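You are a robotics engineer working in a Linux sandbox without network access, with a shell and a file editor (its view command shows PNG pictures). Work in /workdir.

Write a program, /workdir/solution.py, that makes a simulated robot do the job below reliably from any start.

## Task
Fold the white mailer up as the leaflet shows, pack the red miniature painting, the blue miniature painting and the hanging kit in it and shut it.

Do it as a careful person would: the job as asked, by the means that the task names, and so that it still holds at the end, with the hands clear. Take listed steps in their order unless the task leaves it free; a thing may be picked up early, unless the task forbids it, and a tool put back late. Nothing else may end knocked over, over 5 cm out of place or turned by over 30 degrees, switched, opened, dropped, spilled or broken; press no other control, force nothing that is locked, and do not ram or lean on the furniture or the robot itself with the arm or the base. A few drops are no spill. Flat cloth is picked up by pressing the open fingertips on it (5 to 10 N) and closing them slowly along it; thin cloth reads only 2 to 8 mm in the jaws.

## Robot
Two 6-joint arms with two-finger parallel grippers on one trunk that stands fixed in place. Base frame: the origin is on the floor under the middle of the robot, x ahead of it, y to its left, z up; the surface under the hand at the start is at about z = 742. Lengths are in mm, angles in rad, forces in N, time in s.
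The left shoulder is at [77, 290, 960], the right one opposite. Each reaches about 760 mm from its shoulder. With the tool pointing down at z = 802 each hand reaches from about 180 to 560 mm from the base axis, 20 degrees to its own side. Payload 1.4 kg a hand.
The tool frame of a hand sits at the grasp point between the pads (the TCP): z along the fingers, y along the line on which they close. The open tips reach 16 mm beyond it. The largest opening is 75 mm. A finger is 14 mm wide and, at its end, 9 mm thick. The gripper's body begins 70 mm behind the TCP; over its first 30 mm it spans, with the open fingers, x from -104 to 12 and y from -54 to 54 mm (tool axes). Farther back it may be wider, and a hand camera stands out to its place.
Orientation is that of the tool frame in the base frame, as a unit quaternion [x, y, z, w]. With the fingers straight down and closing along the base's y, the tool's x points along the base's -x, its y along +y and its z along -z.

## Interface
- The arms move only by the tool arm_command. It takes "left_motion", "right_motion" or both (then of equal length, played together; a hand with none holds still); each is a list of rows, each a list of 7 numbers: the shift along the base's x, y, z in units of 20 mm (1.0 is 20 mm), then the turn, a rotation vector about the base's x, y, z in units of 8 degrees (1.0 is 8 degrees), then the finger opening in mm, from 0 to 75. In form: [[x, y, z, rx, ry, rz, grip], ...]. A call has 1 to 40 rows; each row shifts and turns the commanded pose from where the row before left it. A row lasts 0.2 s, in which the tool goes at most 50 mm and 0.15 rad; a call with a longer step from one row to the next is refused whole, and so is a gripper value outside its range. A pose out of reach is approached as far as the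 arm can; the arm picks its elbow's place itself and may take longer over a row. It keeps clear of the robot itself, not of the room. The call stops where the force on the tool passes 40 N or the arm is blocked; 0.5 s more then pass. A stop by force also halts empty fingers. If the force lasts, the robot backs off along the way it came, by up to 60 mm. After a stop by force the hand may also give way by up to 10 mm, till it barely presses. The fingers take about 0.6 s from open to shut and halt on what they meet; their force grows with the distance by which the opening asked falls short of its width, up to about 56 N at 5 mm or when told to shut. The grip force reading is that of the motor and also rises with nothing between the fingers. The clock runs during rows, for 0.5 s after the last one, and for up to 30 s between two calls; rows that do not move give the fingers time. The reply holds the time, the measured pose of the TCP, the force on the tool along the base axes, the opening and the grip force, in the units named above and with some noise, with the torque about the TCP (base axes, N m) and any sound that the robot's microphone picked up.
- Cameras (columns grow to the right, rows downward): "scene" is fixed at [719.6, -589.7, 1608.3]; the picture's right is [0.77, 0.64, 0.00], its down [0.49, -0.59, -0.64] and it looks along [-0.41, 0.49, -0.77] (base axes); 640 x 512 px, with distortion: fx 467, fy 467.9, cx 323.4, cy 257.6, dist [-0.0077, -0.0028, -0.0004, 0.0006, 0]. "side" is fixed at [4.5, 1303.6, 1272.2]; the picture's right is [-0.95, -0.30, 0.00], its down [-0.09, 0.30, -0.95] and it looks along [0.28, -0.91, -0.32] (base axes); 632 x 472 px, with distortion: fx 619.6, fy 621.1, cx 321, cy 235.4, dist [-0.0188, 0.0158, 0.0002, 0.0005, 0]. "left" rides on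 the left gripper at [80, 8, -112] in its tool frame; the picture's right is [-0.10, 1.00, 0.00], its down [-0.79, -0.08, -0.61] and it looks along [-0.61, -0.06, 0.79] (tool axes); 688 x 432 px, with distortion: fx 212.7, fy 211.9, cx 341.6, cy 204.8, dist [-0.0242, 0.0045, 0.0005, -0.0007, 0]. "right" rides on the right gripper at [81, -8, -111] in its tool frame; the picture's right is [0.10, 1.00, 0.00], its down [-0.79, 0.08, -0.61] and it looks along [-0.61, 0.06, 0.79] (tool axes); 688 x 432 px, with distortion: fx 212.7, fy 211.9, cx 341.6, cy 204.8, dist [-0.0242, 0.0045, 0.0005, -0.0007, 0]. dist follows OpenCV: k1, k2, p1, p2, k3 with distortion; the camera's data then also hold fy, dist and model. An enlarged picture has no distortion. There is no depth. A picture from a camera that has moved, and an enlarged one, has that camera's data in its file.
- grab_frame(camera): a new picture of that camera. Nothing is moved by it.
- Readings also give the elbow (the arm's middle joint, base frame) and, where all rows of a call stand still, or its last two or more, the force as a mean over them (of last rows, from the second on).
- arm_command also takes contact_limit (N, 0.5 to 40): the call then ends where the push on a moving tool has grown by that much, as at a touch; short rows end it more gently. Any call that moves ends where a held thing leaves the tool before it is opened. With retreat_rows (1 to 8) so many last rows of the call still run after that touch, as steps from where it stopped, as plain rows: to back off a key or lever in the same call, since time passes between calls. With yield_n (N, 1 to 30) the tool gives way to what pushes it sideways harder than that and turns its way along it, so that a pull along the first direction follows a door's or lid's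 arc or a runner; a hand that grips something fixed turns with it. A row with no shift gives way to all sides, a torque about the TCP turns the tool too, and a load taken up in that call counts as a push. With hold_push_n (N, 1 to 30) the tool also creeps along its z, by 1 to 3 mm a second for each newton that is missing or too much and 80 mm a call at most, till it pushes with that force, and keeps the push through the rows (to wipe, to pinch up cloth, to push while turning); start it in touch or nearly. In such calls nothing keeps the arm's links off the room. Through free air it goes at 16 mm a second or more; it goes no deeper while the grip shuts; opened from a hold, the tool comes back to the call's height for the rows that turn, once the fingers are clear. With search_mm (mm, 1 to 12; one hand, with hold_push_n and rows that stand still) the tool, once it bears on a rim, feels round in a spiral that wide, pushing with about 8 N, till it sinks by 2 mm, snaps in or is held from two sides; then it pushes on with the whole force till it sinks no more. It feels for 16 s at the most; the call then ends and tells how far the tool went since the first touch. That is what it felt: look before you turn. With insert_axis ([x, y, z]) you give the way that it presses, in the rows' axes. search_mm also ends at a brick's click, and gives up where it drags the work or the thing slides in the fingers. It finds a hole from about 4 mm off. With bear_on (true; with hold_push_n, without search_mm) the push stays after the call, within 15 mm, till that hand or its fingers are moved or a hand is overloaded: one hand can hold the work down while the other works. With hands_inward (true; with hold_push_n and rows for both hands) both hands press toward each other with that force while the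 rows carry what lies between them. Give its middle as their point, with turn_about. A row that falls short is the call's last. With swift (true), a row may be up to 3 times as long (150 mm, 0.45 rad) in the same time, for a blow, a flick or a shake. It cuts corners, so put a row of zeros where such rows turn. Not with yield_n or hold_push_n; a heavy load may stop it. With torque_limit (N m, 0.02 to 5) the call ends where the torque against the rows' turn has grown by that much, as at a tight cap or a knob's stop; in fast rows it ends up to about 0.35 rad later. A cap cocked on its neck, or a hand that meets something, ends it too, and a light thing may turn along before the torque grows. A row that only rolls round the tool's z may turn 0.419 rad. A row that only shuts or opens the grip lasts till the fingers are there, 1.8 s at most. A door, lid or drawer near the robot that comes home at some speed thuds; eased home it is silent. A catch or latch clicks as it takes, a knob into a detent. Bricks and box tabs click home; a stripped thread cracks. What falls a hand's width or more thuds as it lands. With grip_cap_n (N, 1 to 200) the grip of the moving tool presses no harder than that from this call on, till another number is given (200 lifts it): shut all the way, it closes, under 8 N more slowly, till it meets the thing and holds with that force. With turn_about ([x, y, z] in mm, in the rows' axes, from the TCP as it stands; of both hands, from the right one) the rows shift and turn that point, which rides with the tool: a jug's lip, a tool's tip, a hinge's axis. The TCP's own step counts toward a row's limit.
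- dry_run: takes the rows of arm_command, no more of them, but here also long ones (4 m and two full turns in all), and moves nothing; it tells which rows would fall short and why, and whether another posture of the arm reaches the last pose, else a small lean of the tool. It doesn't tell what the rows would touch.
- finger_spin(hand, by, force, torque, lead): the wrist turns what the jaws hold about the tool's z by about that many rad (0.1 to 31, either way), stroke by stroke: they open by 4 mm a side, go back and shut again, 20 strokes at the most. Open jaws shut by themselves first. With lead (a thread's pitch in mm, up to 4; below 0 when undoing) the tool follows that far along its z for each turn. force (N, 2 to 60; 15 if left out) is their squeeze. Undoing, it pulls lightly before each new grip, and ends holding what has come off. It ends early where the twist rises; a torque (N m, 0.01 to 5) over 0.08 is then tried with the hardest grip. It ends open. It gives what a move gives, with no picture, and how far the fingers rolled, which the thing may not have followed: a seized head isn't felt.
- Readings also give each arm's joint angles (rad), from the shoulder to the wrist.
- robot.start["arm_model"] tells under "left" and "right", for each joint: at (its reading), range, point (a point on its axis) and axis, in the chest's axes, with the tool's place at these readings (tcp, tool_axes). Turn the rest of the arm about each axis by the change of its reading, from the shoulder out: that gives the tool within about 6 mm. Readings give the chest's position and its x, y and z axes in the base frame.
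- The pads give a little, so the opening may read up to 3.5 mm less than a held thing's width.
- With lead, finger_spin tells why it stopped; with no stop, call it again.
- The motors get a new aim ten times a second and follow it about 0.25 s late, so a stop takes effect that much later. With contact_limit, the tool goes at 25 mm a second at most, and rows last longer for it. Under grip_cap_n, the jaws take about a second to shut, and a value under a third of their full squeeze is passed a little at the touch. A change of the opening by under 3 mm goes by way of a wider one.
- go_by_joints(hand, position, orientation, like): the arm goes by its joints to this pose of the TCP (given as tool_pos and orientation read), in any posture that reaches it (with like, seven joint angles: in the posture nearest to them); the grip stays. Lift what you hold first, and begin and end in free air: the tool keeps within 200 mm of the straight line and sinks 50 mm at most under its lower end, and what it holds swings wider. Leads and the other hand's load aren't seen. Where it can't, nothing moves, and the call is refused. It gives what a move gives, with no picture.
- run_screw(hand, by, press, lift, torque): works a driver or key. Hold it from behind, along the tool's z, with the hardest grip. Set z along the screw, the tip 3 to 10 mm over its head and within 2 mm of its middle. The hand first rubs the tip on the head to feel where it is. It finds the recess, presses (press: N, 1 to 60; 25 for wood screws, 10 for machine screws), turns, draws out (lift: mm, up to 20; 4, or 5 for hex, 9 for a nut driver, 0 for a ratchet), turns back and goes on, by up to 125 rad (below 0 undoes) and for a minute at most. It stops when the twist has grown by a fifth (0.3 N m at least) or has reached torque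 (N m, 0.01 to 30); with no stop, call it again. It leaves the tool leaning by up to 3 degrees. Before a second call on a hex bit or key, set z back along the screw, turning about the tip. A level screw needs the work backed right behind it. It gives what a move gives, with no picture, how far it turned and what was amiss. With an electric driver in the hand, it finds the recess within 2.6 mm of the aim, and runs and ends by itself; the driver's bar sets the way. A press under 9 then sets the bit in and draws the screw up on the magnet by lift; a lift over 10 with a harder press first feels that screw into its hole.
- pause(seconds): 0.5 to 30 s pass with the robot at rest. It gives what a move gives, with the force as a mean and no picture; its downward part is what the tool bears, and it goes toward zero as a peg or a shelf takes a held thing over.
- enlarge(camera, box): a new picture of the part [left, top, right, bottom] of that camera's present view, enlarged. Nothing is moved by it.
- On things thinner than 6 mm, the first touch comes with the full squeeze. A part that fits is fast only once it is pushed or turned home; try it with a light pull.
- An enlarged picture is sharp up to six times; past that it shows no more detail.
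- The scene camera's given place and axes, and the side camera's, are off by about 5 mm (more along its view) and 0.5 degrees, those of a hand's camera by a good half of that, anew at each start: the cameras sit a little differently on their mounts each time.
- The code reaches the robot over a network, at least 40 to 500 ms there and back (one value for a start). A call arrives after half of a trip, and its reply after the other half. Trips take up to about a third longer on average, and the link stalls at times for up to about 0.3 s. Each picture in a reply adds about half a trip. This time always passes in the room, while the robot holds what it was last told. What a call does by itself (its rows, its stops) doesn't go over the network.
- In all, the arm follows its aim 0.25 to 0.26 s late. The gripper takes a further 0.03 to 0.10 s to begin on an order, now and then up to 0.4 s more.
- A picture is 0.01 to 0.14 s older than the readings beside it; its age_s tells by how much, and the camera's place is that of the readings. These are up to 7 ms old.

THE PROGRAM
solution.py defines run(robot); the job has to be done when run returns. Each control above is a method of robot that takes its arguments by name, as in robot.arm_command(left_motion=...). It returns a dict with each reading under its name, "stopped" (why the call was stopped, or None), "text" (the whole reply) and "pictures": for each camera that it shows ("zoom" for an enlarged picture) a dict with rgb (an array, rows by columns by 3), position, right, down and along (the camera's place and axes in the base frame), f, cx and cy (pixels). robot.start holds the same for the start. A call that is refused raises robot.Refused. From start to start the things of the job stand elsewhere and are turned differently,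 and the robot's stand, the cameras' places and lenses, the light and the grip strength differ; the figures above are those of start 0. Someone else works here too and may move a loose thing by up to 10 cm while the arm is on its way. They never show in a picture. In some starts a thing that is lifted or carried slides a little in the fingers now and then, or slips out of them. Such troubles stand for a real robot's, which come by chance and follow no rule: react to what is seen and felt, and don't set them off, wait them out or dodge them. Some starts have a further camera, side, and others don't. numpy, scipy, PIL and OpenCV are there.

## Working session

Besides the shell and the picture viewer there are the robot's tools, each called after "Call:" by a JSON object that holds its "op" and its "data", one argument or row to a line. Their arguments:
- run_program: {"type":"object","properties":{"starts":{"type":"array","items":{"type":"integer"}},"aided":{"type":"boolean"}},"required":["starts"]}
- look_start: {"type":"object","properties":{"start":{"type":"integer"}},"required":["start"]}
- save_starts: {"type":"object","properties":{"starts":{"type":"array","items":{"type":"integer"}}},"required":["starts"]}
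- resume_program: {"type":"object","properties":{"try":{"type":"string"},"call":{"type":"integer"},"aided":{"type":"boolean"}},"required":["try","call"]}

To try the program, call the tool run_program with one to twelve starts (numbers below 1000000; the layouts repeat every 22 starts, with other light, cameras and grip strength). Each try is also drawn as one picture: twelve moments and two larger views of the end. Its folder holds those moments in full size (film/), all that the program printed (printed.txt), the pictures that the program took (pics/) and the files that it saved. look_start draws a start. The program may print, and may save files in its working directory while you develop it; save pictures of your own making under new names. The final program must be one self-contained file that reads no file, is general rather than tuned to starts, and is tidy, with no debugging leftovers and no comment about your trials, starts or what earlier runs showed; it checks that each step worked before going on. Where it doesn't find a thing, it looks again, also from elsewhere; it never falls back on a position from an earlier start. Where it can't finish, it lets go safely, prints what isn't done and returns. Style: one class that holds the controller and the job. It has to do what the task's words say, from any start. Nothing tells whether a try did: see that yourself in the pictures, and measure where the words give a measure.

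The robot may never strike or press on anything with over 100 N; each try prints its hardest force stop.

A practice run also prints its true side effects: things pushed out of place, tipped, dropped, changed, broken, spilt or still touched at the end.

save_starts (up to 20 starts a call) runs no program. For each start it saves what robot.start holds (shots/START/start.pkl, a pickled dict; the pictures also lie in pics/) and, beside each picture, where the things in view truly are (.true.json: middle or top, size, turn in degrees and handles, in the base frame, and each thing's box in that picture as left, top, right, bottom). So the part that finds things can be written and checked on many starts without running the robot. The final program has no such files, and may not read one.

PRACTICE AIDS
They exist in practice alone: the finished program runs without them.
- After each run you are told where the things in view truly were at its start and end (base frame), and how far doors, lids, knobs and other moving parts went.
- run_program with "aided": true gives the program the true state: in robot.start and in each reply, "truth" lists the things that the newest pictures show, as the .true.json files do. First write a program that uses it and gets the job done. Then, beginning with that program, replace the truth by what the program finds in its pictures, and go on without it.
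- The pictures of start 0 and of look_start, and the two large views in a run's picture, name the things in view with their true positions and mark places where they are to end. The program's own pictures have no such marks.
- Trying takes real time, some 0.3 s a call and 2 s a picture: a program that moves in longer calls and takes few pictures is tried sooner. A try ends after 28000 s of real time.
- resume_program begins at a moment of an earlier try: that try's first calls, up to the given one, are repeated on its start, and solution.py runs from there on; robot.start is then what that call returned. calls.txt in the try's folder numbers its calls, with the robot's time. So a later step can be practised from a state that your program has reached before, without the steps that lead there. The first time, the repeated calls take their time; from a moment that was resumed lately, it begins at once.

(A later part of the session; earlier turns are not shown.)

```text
truly, parts that move: white mailer front wall turns from 90 (shut) to 0 (open) degrees: 0 at the start, 0 to 149.8 on the way, 88 at the end; white mailer right front ear turns from 90 (shut) to 0 (open) degrees: -0 at the start, -33.6 to 172 on the way, 89.5 at the end; white mailer left inner wall turns from 90 (shut) to 0 (open) degrees: 0 at the start, 0 to 110.2 on the way, 89.3 at the end; white mailer left wall top turns from 90 (shut) to 0 (open) degrees: 0 at the start, 0 to 98.6 on the way, 90.1 at the end; white mailer left front ear turns from 90 (shut) to 0 (open) degrees: -0 at the start, -33.6 to 172 on the way, 89.5 at the end; white mailer right outer wall turns from 90 (shut) to 0 (open) degrees: -0 at the start, -0.1 to 90.4 on the way, 89.7 at the end; white mailer left outer wall turns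 from 90 (shut) to 0 (open) degrees: -0 at the start, -0.2 to 90.5 on the way, 89.6 at the end; white mailer right wall top turns from 90 (shut) to 0 (open) degrees: 0 at the start, 0 to 98.3 on the way, 80.5 at the end

start 52: the program ran to its end; ended at 1241 s after 471 calls; force stops 0; side effects: none; picture: runs/089_start52/film.png
truly, at the start (base frame, mm): white mailer middle [463.0, 11.0, 743.0], turned -139.0 degrees; red miniature painting middle [361.0, 188.0, 750.0], turned -156.0 degrees; white mailer inside top [466.0, 8.0, 745.0], turned -139.0 degrees; blue miniature painting middle [414.0, 344.0, 750.0], turned 168.0 degrees; hanging kit middle [412.0, -268.0, 750.0], turned -175.0 degrees; white mailer front wall middle [402.0, 81.0, 743.0], turned to 0.0 degrees (shut 90.0, open 0.0); white mailer left front ear middle [489.0, 156.0, 743.0], turned to -0.0 degrees (shut 90.0, open 0.0); white mailer right front ear middle [316.0, 4.0, 743.0], turned to -0.0 degrees (shut 90.0, open 0.0); white mailer right inner wall middle [306.0, -127.0, 743.0], turned to 0.0 degrees (shut 90.0, open 0.0); white mailer right wall top middle [336.0, -101.0, 743.0], turned to 0.0 degrees (shut 90.0, open 0.0); white mailer right outer wall middle [365.0, -75.0, 743.0], turned to -0.0 degrees (shut 90.0, open 0.0); white mailer left outer wall middle [561.0, 97.0, 743.0], turned to -0.0 degrees (shut 90.0, open 0.0); white mailer right back ear middle [437.0, -134.0, 743.0], turned to 0.0 degrees (shut 90.0, open 0.0); white mailer left wall top middle [591.0, 123.0, 743.0], turned to 0.0 degrees (shut 90.0, open 0.0); white mailer left inner wall middle [620.0, 149.0, 743.0], turned to 0.0 degrees (shut 90.0, open 0.0); white mailer back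 wall middle [525.0, -59.0, 743.0], turned to -0.0 degrees (shut 90.0, open 0.0)
truly, at the end (base frame, mm): white mailer middle [355.0, 5.0, 743.0], turned -91.0 degrees; red miniature painting middle [365.0, 9.0, 753.0], turned -91.0 degrees; white mailer inside top [359.0, 5.0, 745.0], turned -91.0 degrees; blue miniature painting middle [365.0, 11.0, 769.0], turned 90.0 degrees; hanging kit middle [367.0, 1.0, 785.0], turned -90.0 degrees; white mailer left wall top middle [357.0, 95.0, 816.0], turned to 93.2 degrees (shut 90.0, open 0.0); white mailer right wall top middle [353.0, -85.0, 816.0], turned to 93.4 degrees (shut 90.0, open 0.0); white mailer left outer wall middle [357.0, 99.0, 780.0], turned to 89.6 degrees (shut 90.0, open 0.0); white mailer left back ear middle [390.0, 95.0, 780.0], turned to 89.5 degrees (shut 90.0, open 0.0); white mailer left inner wall middle [356.0, 91.0, 780.0], turned to 86.2 degrees (shut 90.0, open 0.0); white mailer left front ear middle [323.0, 96.0, 780.0], turned to 89.5 degrees (shut 90.0, open 0.0); white mailer left lid wing middle [363.0, 81.0, 788.0], turned to 101.9 degrees (shut 90.0, open 0.0); white mailer right outer wall middle [353.0, -88.0, 780.0], turned to 89.6 degrees (shut 90.0, open 0.0); white mailer right back ear middle [386.0, -86.0, 780.0], turned to 89.5 degrees (shut 90.0, open 0.0); white mailer right inner wall middle [353.0, -81.0, 780.0], turned to 86.1 degrees (shut 90.0, open 0.0); white mailer right lid wing middle [361.0, -72.0, 787.0], turned to 101.0 degrees (shut 90.0, open 0.0)
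truly, parts that move: white mailer front wall turns from 90 (shut) to 0 (open) degrees: 0 at the start, 0 to 154.1 on the way, 86.8 at the end; white mailer left front ear turns from 90 (shut) to 0 (open) degrees: -0 at the start, -49.7 to 172 on the way, 89.5 at the end; white mailer right front ear turns from 90 (shut) to 0 (open) degrees: -0 at the start, -49.7 to 172 on the way, 89.5 at the end; white mailer right inner wall turns from 90 (shut) to 0 (open) degrees: 0 at the start, 0 to 109 on the way, 86.1 at the end; white mailer right wall top turns from 90 (shut) to 0 (open) degrees: 0 at the start, 0 to 99.1 on the way, 93.4 at the end; white mailer right outer wall turns from 90 (shut) to 0 (open) degrees: -0 at the start, -0 to 90.5 on the way, 89.6 at the end; white mailer left outer wall turns from 90 (shut) to 0 (open) degrees: -0 at the start, -0 to 90.5 on the way, 89.6 at the end; white mailer right back ear turns from 90 (shut) to 0 (open) degrees: 0 at the start, -43.3 to 172 on the way, 89.5 at the end

start 54: the program ran to its end; ended at 1110 s after 475 calls; force stops 0; side effects: none; picture: runs/089_start54/film.png
truly, at the start (base frame, mm): white mailer middle [415.0, 164.0, 743.0], turned -131.0 degrees; red miniature painting middle [348.0, 385.0, 750.0], turned -162.0 degrees; white mailer inside top [418.0, 161.0, 745.0], turned -131.0 degrees; blue miniature painting middle [232.0, 307.0, 750.0], turned -86.0 degrees; hanging kit middle [310.0, -131.0, 750.0], turned -118.0 degrees; white mailer right inner wall middle [280.0, 5.0, 743.0], turned to 0.0 degrees (shut 90.0, open 0.0); white mailer right wall top middle [305.0, 35.0, 743.0], turned to 0.0 degrees (shut 90.0, open 0.0); white mailer right outer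 wall middle [331.0, 65.0, 743.0], turned to -0.0 degrees (shut 90.0, open 0.0); white mailer right back ear middle [410.0, 17.0, 743.0], turned to 0.0 degrees (shut 90.0, open 0.0); white mailer right front ear middle [271.0, 136.0, 743.0], turned to -0.0 degrees (shut 90.0, open 0.0); white mailer front wall middle [345.0, 224.0, 743.0], turned to 0.0 degrees (shut 90.0, open 0.0); white mailer left front ear middle [421.0, 311.0, 743.0], turned to -0.0 degrees (shut 90.0, open 0.0); white mailer right lid wing middle [484.0, -39.0, 743.0], turned to 0.0 degrees (shut 90.0, open 0.0); white mailer back wall middle [486.0, 103.0, 743.0], turned to -0.0 degrees (shut 90.0, open 0.0); white mailer left outer wall middle [500.0, 263.0, 743.0], turned to -0.0 degrees (shut 90.0, open 0.0); white mailer left wall top middle [526.0, 293.0, 743.0], turned to 0.0 degrees (shut 90.0, open 0.0)
truly, at the end (base frame, mm): white mailer middle [332.0, 11.0, 743.0], turned -91.0 degrees; red miniature painting middle [344.0, 22.0, 753.0], turned 92.0 degrees; white mailer inside top [336.0, 11.0, 745.0], turned -91.0 degrees; blue miniature painting middle [343.0, 19.0, 769.0], turned -88.0 degrees; hanging kit middle [342.0, 12.0, 785.0], turned -88.0 degrees; white mailer left wall top middle [333.0, 101.0, 816.0], turned to 90.8 degrees (shut 90.0, open 0.0); white mailer right wall top middle [330.0, -79.0, 817.0], turned to 89.8 degrees (shut 90.0, open 0.0); white mailer left outer wall middle [333.0, 105.0, 780.0], turned to 89.6 degrees (shut 90.0, open 0.0); white mailer left back ear middle [366.0, 100.0, 780.0], turned to 89.5 degrees (shut 90.0, open 0.0); white mailer right outer wall middle [330.0, -83.0, 780.0], turned to 89.6 degrees (shut 90.0, open 0.0); white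 mailer left inner wall middle [333.0, 97.0, 780.0], turned to 88.7 degrees (shut 90.0, open 0.0); white mailer right back ear middle [363.0, -80.0, 780.0], turned to 89.5 degrees (shut 90.0, open 0.0); white mailer left front ear middle [301.0, 102.0, 780.0], turned to 89.5 degrees (shut 90.0, open 0.0); white mailer left lid wing middle [339.0, 87.0, 788.0], turned to 101.5 degrees (shut 90.0, open 0.0); white mailer right inner wall middle [330.0, -75.0, 781.0], turned to 89.6 degrees (shut 90.0, open 0.0); white mailer right lid wing middle [336.0, -66.0, 787.0], turned to 100.7 degrees (shut 90.0, open 0.0)
truly, parts that move: white mailer right inner wall turns from 90 (shut) to 0 (open) degrees: 0 at the start, 0 to 109.4 on the way, 89.6 at the end; white mailer right wall top turns from 90 (shut) to 0 (open) degrees: 0 at the start, 0 to 99.2 on the way, 89.8 at the end; white mailer right outer wall turns from 90 (shut) to 0 (open) degrees: -0 at the start, -0.1 to 90.4 on the way, 89.6 at the end; white mailer right back ear turns from 90 (shut) to 0 (open) degrees: 0 at the start, -59.2 to 172 on the way, 89.5 at the end; white mailer right front ear turns from 90 (shut) to 0 (open) degrees: -0 at the start, -54 to 172 on the way, 89.5 at the end; white mailer front wall turns from 90 (shut) to 0 (open) degrees: 0 at the start, 0 to 155.3 on the way, 87.4 at the end; white mailer left front ear turns from 90 (shut) to 0 (open) degrees: -0 at the start, -54 to 172 on the way, 89.5 at the end; white mailer right lid wing turns from 90 (shut) to 0 (open) degrees: 0 at the start, 0 to 172 on the way, 100.7 at the end

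start 56: the program ran to its end; ended at 1284 s after 467 calls; force stops 1, the hardest at 40 N; side effects: none; picture: runs/089_start56/film.png
truly, at the start (base frame, mm): white mailer middle [367.0, -36.0, 743.0], turned 54.0 degrees; red miniature painting middle [363.0, 253.0, 750.0], turned 96.0 degrees; white mailer inside top [364.0, -34.0, 745.0], turned 54.0 degrees; blue miniature painting middle [252.0, 287.0, 750.0], turned -49.0 degrees; hanging kit middle [329.0, -293.0, 750.0], turned -129.0 degrees; white mailer right lid wing middle [281.0, 160.0, 743.0], turned to 0.0 degrees (shut 90.0, open 0.0); white mailer right back ear middle [360.0, 111.0, 743.0], turned to 0.0 degrees (shut 90.0, open 0.0); white mailer lid middle [217.0, 71.0, 743.0], turned to -0.0 degrees (shut 90.0, open 0.0); white mailer back wall middle [291.0, 18.0, 743.0], turned to -0.0 degrees (shut 90.0, open 0.0); white mailer left outer wall middle [292.0, -142.0, 743.0], turned to -0.0 degrees (shut 90.0, open 0.0); white mailer left wall top middle [268.0, -174.0, 743.0], turned to 0.0 degrees (shut 90.0, open 0.0); white mailer right outer wall middle [443.0, 70.0, 743.0], turned to -0.0 degrees (shut 90.0, open 0.0); white mailer left front ear middle [375.0, -183.0, 743.0], turned to -0.0 degrees (shut 90.0, open 0.0); white mailer tuck flap middle [146.0, 122.0, 743.0], turned to -0.0 degrees (shut 90.0, open 0.0); white mailer right wall top middle [466.0, 102.0, 743.0], turned to 0.0 degrees (shut 90.0, open 0.0); white mailer left back ear middle [226.0, -76.0, 743.0], turned to 0.0 degrees (shut 90.0, open 0.0)
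truly, at the end (base frame, mm): white mailer middle [359.0, 13.0, 743.0], turned -88.0 degrees; red miniature painting middle [368.0, 18.0, 753.0], turned 94.0 degrees; white mailer inside top [363.0, 13.0, 745.0], turned -88.0 degrees; blue miniature painting middle [365.0, 17.0, 769.0], turned -87.0 degrees; hanging kit middle [369.0, 10.0, 785.0], turned -86.0 degrees; white mailer left wall top middle [357.0, 103.0, 816.0], turned to 92.8 degrees (shut 90.0, open 0.0); white mailer right wall top middle [362.0, -77.0, 817.0], turned to 89.6 degrees (shut 90.0, open 0.0); white mailer left outer wall middle [357.0, 107.0, 780.0], turned to 89.6 degrees (shut 90.0, open 0.0); white mailer left back ear middle [390.0, 104.0, 780.0], turned to 89.5 degrees (shut 90.0, open 0.0); white mailer left inner wall middle [357.0, 99.0, 780.0], turned to 86.6 degrees (shut 90.0, open 0.0); white mailer left front ear middle [324.0, 102.0, 780.0], turned to 89.5 degrees (shut 90.0, open 0.0); white mailer left lid wing middle [364.0, 90.0, 788.0], turned to 101.0 degrees (shut 90.0, open 0.0); white mailer right outer wall middle [362.0, -80.0, 780.0], turned to 89.6 degrees (shut 90.0, open 0.0); white mailer right back ear middle [395.0, -76.0, 780.0], turned to 89.5 degrees (shut 90.0, open 0.0); white mailer right inner wall middle [362.0, -73.0, 781.0], turned to 89.8 degrees (shut 90.0, open 0.0); white mailer right front ear middle [328.0, -78.0, 780.0], turned to 89.5 degrees (shut 90.0, open 0.0)
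truly, parts that move: white mailer right lid wing turns from 90 (shut) to 0 (open) degrees: 0 at the start, 0 to 172 on the way, 101.1 at the end; white mailer right back ear turns from 90 (shut) to 0 (open) degrees: 0 at the start, -45.9 to 170.7 on the way, 89.5 at the end; white mailer lid turns from 90 (shut) to 0 (open) degrees: -0 at the start, -6.2 to 95.1 on the way, 95.1 at the end; white mailer back wall turns from 90 (shut) to 0 (open) degrees: -0 at the start, -0 to 152.6 on the way, 87.3 at the end; white mailer left outer wall turns from 90 (shut) to 0 (open) degrees: -0 at the start, -0 to 90.6 on the way, 89.6 at the end; white mailer left wall top turns from 90 (shut) to 0 (open) degrees: 0 at the start, 0 to 99.1 on the way, 92.8 at the end; white mailer right outer wall turns from 90 (shut) to 0 (open) degrees: -0 at the start, -0 to 90.5 on the way, 89.6 at the end; white mailer left front ear turns from 90 (shut) to 0 (open) degrees: -0 at the start, -33 to 172 on the way, 89.5 at the end

start 57: the program ran to its end; ended at 1348 s after 479 calls; force stops 0; side effects: none; picture: runs/089_start57/film.png
truly, at the start (base frame, mm): white mailer middle [454.0, -42.0, 743.0], turned -140.0 degrees; red miniature painting middle [376.0, 194.0, 750.0], turned -131.0 degrees; white mailer inside top [457.0, -45.0, 745.0], turned -140.0 degrees; blue miniature painting middle [357.0, 354.0, 750.0], turned 66.0 degrees; hanging kit middle [377.0, -231.0, 750.0], turned -50.0 degrees; white mailer right wall top middle [325.0, -152.0, 743.0], turned to 0.0 degrees (shut 90.0, open 0.0); white mailer right inner wall middle [295.0, -177.0, 743.0], turned to 0.0 degrees (shut 90.0, open 0.0); white mailer right outer wall middle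 [355.0, -126.0, 743.0], turned to -0.0 degrees (shut 90.0, open 0.0); white mailer right front ear middle [307.0, -46.0, 743.0], turned to -0.0 degrees (shut 90.0, open 0.0); white mailer right back ear middle [425.0, -186.0, 743.0], turned to 0.0 degrees (shut 90.0, open 0.0); white mailer front wall middle [394.0, 29.0, 743.0], turned to 0.0 degrees (shut 90.0, open 0.0); white mailer back wall middle [514.0, -113.0, 743.0], turned to -0.0 degrees (shut 90.0, open 0.0); white mailer left front ear middle [483.0, 102.0, 743.0], turned to -0.0 degrees (shut 90.0, open 0.0); white mailer right lid wing middle [490.0, -253.0, 743.0], turned to 0.0 degrees (shut 90.0, open 0.0); white mailer lid middle [573.0, -183.0, 743.0], turned to -0.0 degrees (shut 90.0, open 0.0); white mailer left outer wall middle [554.0, 42.0, 743.0], turned to -0.0 degrees (shut 90.0, open 0.0)
truly, at the end (base frame, mm): white mailer middle [349.0, 1.0, 743.0], turned -90.0 degrees; red miniature painting middle [358.0, 8.0, 753.0], turned 90.0 degrees; white mailer inside top [353.0, 1.0, 745.0], turned -90.0 degrees; blue miniature painting middle [359.0, 5.0, 769.0], turned -83.0 degrees; hanging kit middle [360.0, -5.0, 785.0], turned 89.0 degrees; white mailer left wall top middle [349.0, 91.0, 816.0], turned to 93.1 degrees (shut 90.0, open 0.0); white mailer right wall top middle [349.0, -89.0, 816.0], turned to 93.0 degrees (shut 90.0, open 0.0); white mailer left outer wall middle [349.0, 95.0, 780.0], turned to 89.6 degrees (shut 90.0, open 0.0); white mailer left back ear middle [381.0, 91.0, 779.0], turned to 89.5 degrees (shut 90.0, open 0.0); white mailer right outer wall middle [349.0, -92.0, 780.0], turned to 89.6 degrees (shut 90.0, open 0.0); white mailer left inner wall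 middle [349.0, 87.0, 780.0], turned to 86.3 degrees (shut 90.0, open 0.0); white mailer left lid wing middle [354.0, 78.0, 788.0], turned to 101.2 degrees (shut 90.0, open 0.0); white mailer right back ear middle [381.0, -89.0, 779.0], turned to 89.5 degrees (shut 90.0, open 0.0); white mailer left front ear middle [316.0, 91.0, 780.0], turned to 89.5 degrees (shut 90.0, open 0.0); white mailer right inner wall middle [349.0, -85.0, 780.0], turned to 86.5 degrees (shut 90.0, open 0.0); white mailer right front ear middle [316.0, -89.0, 780.0], turned to 89.5 degrees (shut 90.0, open 0.0)
truly, parts that move: white mailer right wall top turns from 90 (shut) to 0 (open) degrees: 0 at the start, 0 to 99.2 on the way, 93 at the end; white mailer right inner wall turns from 90 (shut) to 0 (open) degrees: 0 at the start, 0 to 104 on the way, 86.5 at the end; white mailer right outer wall turns from 90 (shut) to 0 (open) degrees: -0 at the start, -0.1 to 90.5 on the way, 89.6 at the end; white mailer right front ear turns from 90 (shut) to 0 (open) degrees: -0 at the start, -49.1 to 172 on the way, 89.5 at the end; white mailer right back ear turns from 90 (shut) to 0 (open) degrees: 0 at the start, -44.1 to 172 on the way, 89.5 at the end; white mailer front wall turns from 90 (shut) to 0 (open) degrees: 0 at the start, 0 to 153.9 on the way, 87.3 at the end; white mailer back wall turns from 90 (shut) to 0 (open) degrees: -0 at the start, -0 to 152.1 on the way, 88.7 at the end; white mailer left front ear turns from 90 (shut) to 0 (open) degrees: -0 at the start, -49.1 to 172 on the way, 89.5 at the end

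start 58: the program ran to its end; ended at 1263 s after 450 calls; force stops 0; side effects: none; picture: runs/089_start58/film.png
truly, at the start (base frame, mm): white mailer middle [402.0, 118.0, 743.0], turned -8.0 degrees; red miniature painting middle [232.0, 322.0, 750.0], turned 52.0 degrees; white mailer inside top [403.0, 122.0, 745.0], turned -8.0 degrees; blue miniature painting middle [287.0, 458.0, 750.0], turned 173.0 degrees; hanging kit middle [536.0, -91.0, 750.0], turned -107.0 degrees; white mailer left front ear middle [275.0, 45.0, 743.0], turned to -0.0 degrees (shut 90.0, open 0.0); white mailer left lid wing middle [321.0, 316.0, 743.0], turned to 0.0 degrees (shut 90.0, open 0.0); white mailer front wall middle [389.0, 27.0, 743.0], turned to 0.0 degrees (shut 90.0, open 0.0); white mailer left back ear middle [302.0, 226.0, 743.0], turned to 0.0 degrees (shut 90.0, open 0.0); white mailer left outer wall middle [274.0, 137.0, 743.0], turned to -0.0 degrees (shut 90.0, open 0.0); white mailer left wall top middle [234.0, 143.0, 743.0], turned to 0.0 degrees (shut 90.0, open 0.0); white mailer lid middle [429.0, 301.0, 743.0], turned to -0.0 degrees (shut 90.0, open 0.0); white mailer left inner wall middle [196.0, 149.0, 743.0], turned to 0.0 degrees (shut 90.0, open 0.0); white mailer tuck flap middle [442.0, 388.0, 743.0], turned to -0.0 degrees (shut 90.0, open 0.0); white mailer back wall middle [416.0, 211.0, 743.0], turned to -0.0 degrees (shut 90.0, open 0.0); white mailer right front ear middle [503.0, 11.0, 743.0], turned to -0.0 degrees (shut 90.0, open 0.0)
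truly, at the end (base frame, mm): white mailer middle [363.0, 2.0, 743.0], turned -90.0 degrees; red miniature painting middle [374.0, 4.0, 753.0], turned -89.0 degrees; white mailer inside top [367.0, 2.0, 745.0], turned -90.0 degrees; blue miniature painting middle [374.0, 6.0, 769.0], turned 91.0 degrees; hanging kit middle [377.0, -1.0, 785.0], turned -88.0 degrees; white mailer right wall top middle [363.0, -89.0, 817.0], turned to 89.5 degrees (shut 90.0, open 0.0); white mailer left wall top middle [364.0, 92.0, 816.0], turned to 92.7 degrees (shut 90.0, open 0.0); white mailer left outer wall middle [364.0, 95.0, 780.0], turned to 89.6 degrees (shut 90.0, open 0.0); white mailer right outer wall middle [363.0, -92.0, 780.0], turned to 89.6 degrees (shut 90.0, open 0.0); white mailer left front ear middle [330.0, 92.0, 780.0], turned to 89.5 degrees (shut 90.0, open 0.0); white mailer left back ear middle [397.0, 92.0, 780.0], turned to 89.5 degrees (shut 90.0, open 0.0); white mailer right back ear middle [397.0, -89.0, 780.0], turned to 89.5 degrees (shut 90.0, open 0.0); white mailer left inner wall middle [364.0, 88.0, 780.0], turned to 86.7 degrees (shut 90.0, open 0.0); white mailer right inner wall middle [363.0, -85.0, 781.0], turned to 89.9 degrees (shut 90.0, open 0.0); white mailer right front ear middle [330.0, -89.0, 780.0], turned to 89.5 degrees (shut 90.0, open 0.0); white mailer left lid wing middle [371.0, 78.0, 788.0], turned to 101.7 degrees (shut 90.0, open 0.0)
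truly, parts that move: white mailer left front ear turns from 90 (shut) to 0 (open) degrees: -0 at the start, -49.6 to 172 on the way, 89.5 at the end; white mailer left lid wing turns from 90 (shut) to 0 (open) degrees: 0 at the start, -0.1 to 172 on the way, 101.7 at the end; white mailer front wall turns from 90 (shut) to 0 (open) degrees: 0 at the start, 0 to 154 on the way, 86.6 at the end; white mailer left back ear turns from 90 (shut) to 0 (open) degrees: 0 at the start, -36.9 to 166.1 on the way, 89.5 at the end; white mailer left outer wall turns from 90 (shut) to 0 (open) degrees: -0 at the start, -0 to 90.5 on the way, 89.6 at the end; white mailer left wall top turns from 90 (shut) to 0 (open) degrees: 0 at the start, 0 to 99.7 on the way, 92.7 at the end; white mailer lid turns from 90 (shut) to 0 (open) degrees: -0 at the start, -4.9 to 95.7 on the way, 95.7 at the end; white mailer left inner wall turns from 90 (shut) to 0 (open) degrees: 0 at the start, 0 to 100.6 on the way, 86.7 at the end

start 59: the program ran to its end; ended at 1209 s after 490 calls; force stops 0; side effects: none; picture: runs/089_start59/film.png
truly, at the start (base frame, mm): white mailer middle [415.0, -68.0, 743.0], turned -68.0 degrees; red miniature painting middle [463.0, 156.0, 750.0], turned -101.0 degrees; white mailer inside top [419.0, -67.0, 745.0], turned -68.0 degrees; blue miniature painting middle [424.0, 258.0, 750.0], turned 75.0 degrees; hanging kit middle [485.0, -463.0, 750.0], turned -36.0 degrees; white mailer right front ear middle [373.0, -209.0, 743.0], turned to -0.0 degrees (shut 90.0, open 0.0); white mailer left front ear middle [288.0, 5.0, 743.0], turned to -0.0 degrees (shut 90.0, open 0.0); white mailer left wall top middle [353.0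, 89.0, 743.0], turned to 0.0 degrees (shut 90.0, open 0.0); white mailer left inner wall middle [338.0, 126.0, 743.0], turned to 0.0 degrees (shut 90.0, open 0.0); white mailer left outer wall middle [367.0, 52.0, 743.0], turned to -0.0 degrees (shut 90.0, open 0.0); white mailer front wall middle [329.0, -103.0, 743.0], turned to -0.0 degrees (shut 90.0, open 0.0); white mailer right outer wall middle [463.0, -189.0, 743.0], turned to -0.0 degrees (shut 90.0, open 0.0); white mailer right wall top middle [478.0, -226.0, 743.0], turned to 0.0 degrees (shut 90.0, open 0.0); white mailer right inner wall middle [492.0, -263.0, 743.0], turned to 0.0 degrees (shut 90.0, open 0.0); white mailer left back ear middle [458.0, 72.0, 743.0], turned to 0.0 degrees (shut 90.0, open 0.0); white mailer right back ear middle [543.0, -142.0, 743.0], turned to 0.0 degrees (shut 90.0, open 0.0)
truly, at the end (base frame, mm): white mailer middle [342.0, 7.0, 743.0], turned -90.0 degrees; red miniature painting middle [351.0, 8.0, 753.0], turned -90.0 degrees; white mailer inside top [346.0, 7.0, 745.0], turned -90.0 degrees; blue miniature painting middle [352.0, 11.0, 769.0], turned 91.0 degrees; hanging kit middle [357.0, 5.0, 785.0], turned 91.0 degrees; white mailer left wall top middle [342.0, 97.0, 816.0], turned to 93.2 degrees (shut 90.0, open 0.0); white mailer right wall top middle [343.0, -83.0, 816.0], turned to 93.4 degrees (shut 90.0, open 0.0); white mailer left outer wall middle [342.0, 100.0, 780.0], turned to 89.6 degrees (shut 90.0, open 0.0); white mailer left back ear middle [374.0, 97.0, 779.0], turned to 89.5 degrees (shut 90.0, open 0.0); white mailer left inner wall middle [342.0, 93.0, 780.0], turned to 86.2 degrees (shut 90.0, open 0.0); white mailer left lid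 wing middle [347.0, 84.0, 788.0], turned to 100.6 degrees (shut 90.0, open 0.0); white mailer left front ear middle [310.0, 97.0, 780.0], turned to 89.5 degrees (shut 90.0, open 0.0); white mailer right outer wall middle [343.0, -87.0, 780.0], turned to 89.6 degrees (shut 90.0, open 0.0); white mailer right back ear middle [375.0, -83.0, 779.0], turned to 89.5 degrees (shut 90.0, open 0.0); white mailer right inner wall middle [343.0, -80.0, 780.0], turned to 86.1 degrees (shut 90.0, open 0.0); white mailer right lid wing middle [347.0, -70.0, 788.0], turned to 100.9 degrees (shut 90.0, open 0.0)
truly, parts that move: white mailer right front ear turns from 90 (shut) to 0 (open) degrees: -0 at the start, -62.6 to 172 on the way, 89.5 at the end; white mailer left front ear turns from 90 (shut) to 0 (open) degrees: -0 at the start, -62.6 to 172 on the way, 89.5 at the end; white mailer left wall top turns from 90 (shut) to 0 (open) degrees: 0 at the start, -0.1 to 99.2 on the way, 93.2 at the end; white mailer left inner wall turns from 90 (shut) to 0 (open) degrees: 0 at the start, -0.1 to 102.9 on the way, 86.2 at the end; white mailer left outer wall turns from 90 (shut) to 0 (open) degrees: -0 at the start, -0 to 90.4 on the way, 89.6 at the end; white mailer front wall turns from 90 (shut) to 0 (open) degrees: -0 at the start, -0 to 157.9 on the way, 87.5 at the end; white mailer right outer wall turns from 90 (shut) to 0 (open) degrees: -0 at the start, -0 to 90.5 on the way, 89.6 at the end; white mailer right wall top turns from 90 (shut) to 0 (open) degrees: 0 at the start, 0 to 99.1 on the way, 93.4 at the end

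start 60: the program ran to its end; ended at 1154 s after 495 calls; force stops 0; side effects: none; picture: runs/089_start60/film.png
truly, at the start (base frame, mm): white mailer middle [402.0, -49.0, 743.0], turned -135.0 degrees; red miniature painting middle [449.0, 318.0, 750.0], turned -33.0 degrees; white mailer inside top [405.0, -52.0, 745.0], turned -135.0 degrees; blue miniature painting middle [315.0, 251.0, 750.0], turned 2.0 degrees; hanging kit middle [384.0, -348.0, 750.0], turned 81.0 degrees; white mailer right outer wall middle [310.0, -140.0, 743.0], turned to -0.0 degrees (shut 90.0, open 0.0); white mailer right wall top middle [281.0, -168.0, 743.0], turned to 0.0 degrees (shut 90.0, open 0.0); white mailer right front ear middle [256.0, -64.0, 743.0], turned to -0.0 degrees (shut 90.0, open 0.0); white mailer right inner wall middle [253.0, -195.0, 743.0], turned to 0.0 degrees (shut 90.0, open 0.0); white mailer left front ear middle [420.0, 97.0, 743.0], turned to -0.0 degrees (shut 90.0, open 0.0); white mailer right back ear middle [384.0, -195.0, 743.0], turned to 0.0 degrees (shut 90.0, open 0.0); white mailer front wall middle [337.0, 17.0, 743.0], turned to 0.0 degrees (shut 90.0, open 0.0); white mailer back wall middle [468.0, -115.0, 743.0], turned to -0.0 degrees (shut 90.0, open 0.0); white mailer left outer wall middle [495.0, 42.0, 743.0], turned to -0.0 degrees (shut 90.0, open 0.0); white mailer left wall top middle [523.0, 70.0, 743.0], turned to 0.0 degrees (shut 90.0, open 0.0); white mailer right lid wing middle [453.0, -256.0, 743.0], turned to 0.0 degrees (shut 90.0, open 0.0)
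truly, at the end (base frame, mm): white mailer middle [339.0, -7.0, 743.0], turned -89.0 degrees; red miniature painting middle [347.0, -6.0, 753.0], turned -89.0 degrees; white mailer inside top [343.0, -7.0, 745.0], turned -89.0 degrees; blue miniature painting middle [347.0, -6.0, 769.0], turned -89.0 degrees; hanging kit middle [352.0, -9.0, 785.0], turned 92.0 degrees; white mailer right wall top middle [341.0, -98.0, 816.0], turned to 93.2 degrees (shut 90.0, open 0.0); white mailer left wall top middle [337.0, 83.0, 817.0], turned to 88.2 degrees (shut 90.0, open 0.0); white mailer right outer wall middle [341.0, -101.0, 780.0], turned to 89.6 degrees (shut 90.0, open 0.0); white mailer right back ear middle [374.0, -97.0, 780.0], turned to 89.5 degrees (shut 90.0, open 0.0); white mailer right inner wall middle [341.0, -94.0, 780.0], turned to 86.2 degrees (shut 90.0, open 0.0); white mailer right lid wing middle [347.0, -84.0, 787.0], turned to 100.8 degrees (shut 90.0, open 0.0); white mailer right front ear middle [307.0, -98.0, 780.0], turned to 89.5 degrees (shut 90.0, open 0.0); white mailer left outer wall middle [337.0, 86.0, 780.0], turned to 89.6 degrees (shut 90.0, open 0.0); white mailer left back ear middle [370.0, 83.0, 780.0], turned to 89.5 degrees (shut 90.0, open 0.0); white mailer left inner wall middle [337.0, 79.0, 781.0], turned to 91.2 degrees (shut 90.0, open 0.0); white mailer left lid wing middle [344.0, 70.0, 788.0], turned to 100.7 degrees (shut 90.0, open 0.0)
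truly, parts that move: white mailer right outer wall turns from 90 (shut) to 0 (open) degrees: -0 at the start, -0.1 to 90.4 on the way, 89.6 at the end; white mailer right wall top turns from 90 (shut) to 0 (open) degrees: 0 at the start, 0 to 99.4 on the way, 93.2 at the end; white mailer right front ear turns from 90 (shut) to 0 (open) degrees: -0 at the start, -32.9 to 172 on the way, 89.5 at the end; white mailer right inner wall turns from 90 (shut) to 0 (open) degrees: 0 at the start, 0 to 109.4 on the way, 86.2 at the end; white mailer left front ear turns from 90 (shut) to 0 (open) degrees: -0 at the start, -32.9 to 172 on the way, 89.5 at the end; white mailer right back ear turns from 90 (shut) to 0 (open) degrees: 0 at the start, -40.1 to 172 on the way, 89.5 at the end; white mailer front wall turns from 90 (shut) to 0 (open) degrees: 0 at the start, 0 to 149.7 on the way, 86.6 at the end; white mailer back wall turns from 90 (shut) to 0 (open) degrees: -0 at the start, -0 to 151.1 on the way, 87.5 at the end

start 61: the program ran to its end; ended at 1190 s after 452 calls; force stops 0; side effects: none; picture: runs/089_start61/film.png
truly, at the start (base frame, mm): white mailer middle [455.0, 80.0, 743.0], turned -29.0 degrees; red miniature painting middle [352.0, 419.0, 750.0], turned -137.0 degrees; white mailer inside top [457.0, 84.0, 745.0], turned -29.0 degrees; blue miniature painting middle [465.0, 361.0, 750.0], turned -19.0 degrees; hanging kit middle [458.0, -335.0, 750.0], turned 44.0 degrees; white mailer left front ear middle [310.0, 57.0, 743.0], turned to -0.0 degrees (shut 90.0, open 0.0); white mailer left wall top middle [307.0, 163.0, 743.0], turned to 0.0 degrees (shut 90.0, open 0.0); white mailer left inner wall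 middle [273.0, 182.0, 743.0], turned to 0.0 degrees (shut 90.0, open 0.0); white mailer left back ear middle [400.0, 217.0, 743.0], turned to 0.0 degrees (shut 90.0, open 0.0); white mailer left outer wall middle [342.0, 144.0, 743.0], turned to -0.0 degrees (shut 90.0, open 0.0); white mailer front wall middle [410.0, -1.0, 743.0], turned to 0.0 degrees (shut 90.0, open 0.0); white mailer left lid wing middle [450.0, 294.0, 743.0], turned to 0.0 degrees (shut 90.0, open 0.0); white mailer back wall middle [501.0, 162.0, 743.0], turned to -0.0 degrees (shut 90.0, open 0.0); white mailer right front ear middle [511.0, -56.0, 743.0], turned to -0.0 degrees (shut 90.0, open 0.0); white mailer lid middle [546.0, 241.0, 743.0], turned to -0.0 degrees (shut 90.0, open 0.0); white mailer tuck flap middle [588.0, 318.0, 743.0], turned to -0.0 degrees (shut 90.0, open 0.0)
truly, at the end (base frame, mm): white mailer middle [350.0, 10.0, 743.0], turned -92.0 degrees; red miniature painting middle [360.0, 17.0, 753.0], turned 91.0 degrees; white mailer inside top [354.0, 10.0, 745.0], turned -92.0 degrees; blue miniature painting middle [360.0, 18.0, 769.0], turned -89.0 degrees; hanging kit middle [361.0, 11.0, 785.0], turned 89.0 degrees; white mailer left wall top middle [352.0, 101.0, 816.0], turned to 93.1 degrees (shut 90.0, open 0.0); white mailer left outer wall middle [352.0, 104.0, 780.0], turned to 89.6 degrees (shut 90.0, open 0.0); white mailer right wall top middle [347.0, -80.0, 816.0], turned to 93.2 degrees (shut 90.0, open 0.0); white mailer left back ear middle [385.0, 100.0, 780.0], turned to 89.5 degrees (shut 90.0, open 0.0); white mailer left inner wall middle [352.0, 97.0, 780.0], turned to 86.4 degrees (shut 90.0, open 0.0); white mailer left lid wing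 middle [359.0, 87.0, 788.0], turned to 101.3 degrees (shut 90.0, open 0.0); white mailer left front ear middle [319.0, 101.0, 780.0], turned to 89.5 degrees (shut 90.0, open 0.0); white mailer right outer wall middle [347.0, -83.0, 780.0], turned to 89.6 degrees (shut 90.0, open 0.0); white mailer right back ear middle [380.0, -81.0, 780.0], turned to 89.5 degrees (shut 90.0, open 0.0); white mailer right inner wall middle [348.0, -76.0, 780.0], turned to 86.2 degrees (shut 90.0, open 0.0); white mailer right lid wing middle [354.0, -67.0, 787.0], turned to 100.8 degrees (shut 90.0, open 0.0)
truly, parts that move: white mailer left front ear turns from 90 (shut) to 0 (open) degrees: -0 at the start, -64.5 to 172 on the way, 89.5 at the end; white mailer left wall top turns from 90 (shut) to 0 (open) degrees: 0 at the start, 0 to 99.3 on the way, 93.1 at the end; white mailer left inner wall turns from 90 (shut) to 0 (open) degrees: 0 at the start, 0 to 110.2 on the way, 86.4 at the end; white mailer left back ear turns from 90 (shut) to 0 (open) degrees: 0 at the start, -36.2 to 170.7 on the way, 89.5 at the end; white mailer left outer wall turns from 90 (shut) to 0 (open) degrees: -0 at the start, -0.1 to 90.4 on the way, 89.6 at the end; white mailer front wall turns from 90 (shut) to 0 (open) degrees: 0 at the start, 0 to 158.4 on the way, 87.1 at the end; white mailer left lid wing turns from 90 (shut) to 0 (open) degrees: 0 at the start, 0 to 172 on the way, 101.3 at the end; white mailer back wall turns from 90 (shut) to 0 (open) degrees: -0 at the start, -0 to 150.1 on the way, 87.3 at the end

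start 62: the program ran to its end; ended at 305 s after 114 calls; force stops 0; side effects: art mailer leaflet is still touched; picture: runs/089_start62/film.png
truly, at the start (base frame, mm): white mailer middle [412.0, 7.0, 743.0], turned -85.0 degrees; red miniature painting middle [258.0, 377.0, 750.0], turned 145.0 degrees; white mailer inside top [416.0, 8.0, 745.0], turned -85.0 degrees; blue miniature painting middle [290.0, 258.0, 750.0], turned 162.0 degrees; hanging kit middle [423.0, -422.0, 750.0], turned -80.0 degrees; white mailer right front ear middle [331.0, -115.0, 744.0], turned to 0.3 degrees (shut 90.0, open 0.0); white mailer left inner wall middle [395.0, 216.0, 743.0], turned to 0.0 degrees (shut 90.0, open 0.0); white mailer front wall middle [320.0, -1.0, 744.0], turned to 0.1 degrees (shut 90.0, open 0.0); white mailer left wall top middle [398.0, 176.0, 743.0], turned to -0.0 degrees (shut 90.0, open 0.0); white mailer left outer wall middle [402.0, 137.0, 743.0], turned to 0.0 degrees (shut 90.0, open 0.0); white mailer left front ear middle [311.0, 114.0, 744.0], turned to 0.5 degrees (shut 90.0, open 0.0); white mailer right outer wall middle [423.0, -122.0, 743.0], turned to 0.0 degrees (shut 90.0, open 0.0); white mailer right wall top middle [427.0, -162.0, 744.0], turned to 0.0 degrees (shut 90.0, open 0.0); white mailer right inner wall middle [430.0, -201.0, 744.0], turned to 0.1 degrees (shut 90.0, open 0.0); white mailer left back ear middle [494.0, 130.0, 744.0], turned to 0.4 degrees (shut 90.0, open 0.0); white mailer right back ear middle [513.0, -100.0, 744.0], turned to 0.4 degrees (shut 90.0, open 0.0)
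truly, at the end (base frame, mm): white mailer middle [457.0, -162.0, 744.0], turned -14.0 degrees; red miniature painting middle [208.0, 367.0, 750.0], turned 122.0 degrees; white mailer inside top [458.0, -159.0, 745.0], turned -14.0 degrees; blue miniature painting middle [233.0, 306.0, 750.0], turned -149.0 degrees; hanging kit middle [306.0, -545.0, 750.0], turned 18.0 degrees; leaflet middle [432.0, 273.0, 875.0], turned -85.0 degrees; white mailer left front ear middle [327.0, -211.0, 772.0], turned to 0.7 degrees (shut 90.0, open 0.0); white mailer front wall middle [439.0, -239.0, 772.0], turned to 52.8 degrees (shut 90.0, open 0.0); white mailer left outer wall middle [331.0, -132.0, 744.0], turned to -0.1 degrees (shut 90.0, open 0.0); white mailer right front ear middle [551.0, -265.0, 772.0], turned to 0.3 degrees (shut 90.0, open 0.0); white mailer left wall top middle [292.0, -123.0, 744.0], turned to 0.8 degrees (shut 90.0, open 0.0); white mailer left inner wall middle [254.0, -114.0, 745.0], turned to 1.0 degrees (shut 90.0, open 0.0); white mailer tuck flap middle [521.0, 102.0, 748.0], turned to -0.0 degrees (shut 90.0, open 0.0); white mailer left lid wing middle [394.0, 42.0, 746.0], turned to 1.3 degrees (shut 90.0, open 0.0); white mailer left back ear middle [367.0, -46.0, 744.0], turned to 0.3 degrees (shut 90.0, open 0.0); white mailer back wall middle [479.0, -72.0, 744.0], turned to 0.5 degrees (shut 90.0, open 0.0)
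truly, parts that move: white mailer right front ear turns from 90 (shut) to 0 (open) degrees: 0.3 at the start, 0.3 to 0.3 on the way, 0.3 at the end; white mailer left inner wall turns from 90 (shut) to 0 (open) degrees: 0 at the start, 0 to 1 on the way, 1 at the end; white mailer front wall turns from 90 (shut) to 0 (open) degrees: 0.1 at the start, -0 to 107.2 on the way, 52.8 at the end; white mailer left wall top turns from 90 (shut) to 0 (open) degrees: -0 at the start, -0 to 4.3 on the way, 0.8 at the end; white mailer left outer wall turns from 90 (shut) to 0 (open) degrees: 0 at the start, -0.1 to 2.4 on the way, -0.1 at the end; white mailer left front ear turns from 90 (shut) to 0 (open) degrees: 0.5 at the start, 0.5 to 0.8 on the way, 0.7 at the end; white mailer right outer wall turns from 90 (shut) to 0 (open) degrees: 0 at the start, -0.7 to 0.3 on the way, 0.3 at the end; white mailer right wall top turns from 90 (shut) to 0 (open) degrees: 0 at the start, 0 to 0.8 on the way, 0.8 at the end
```

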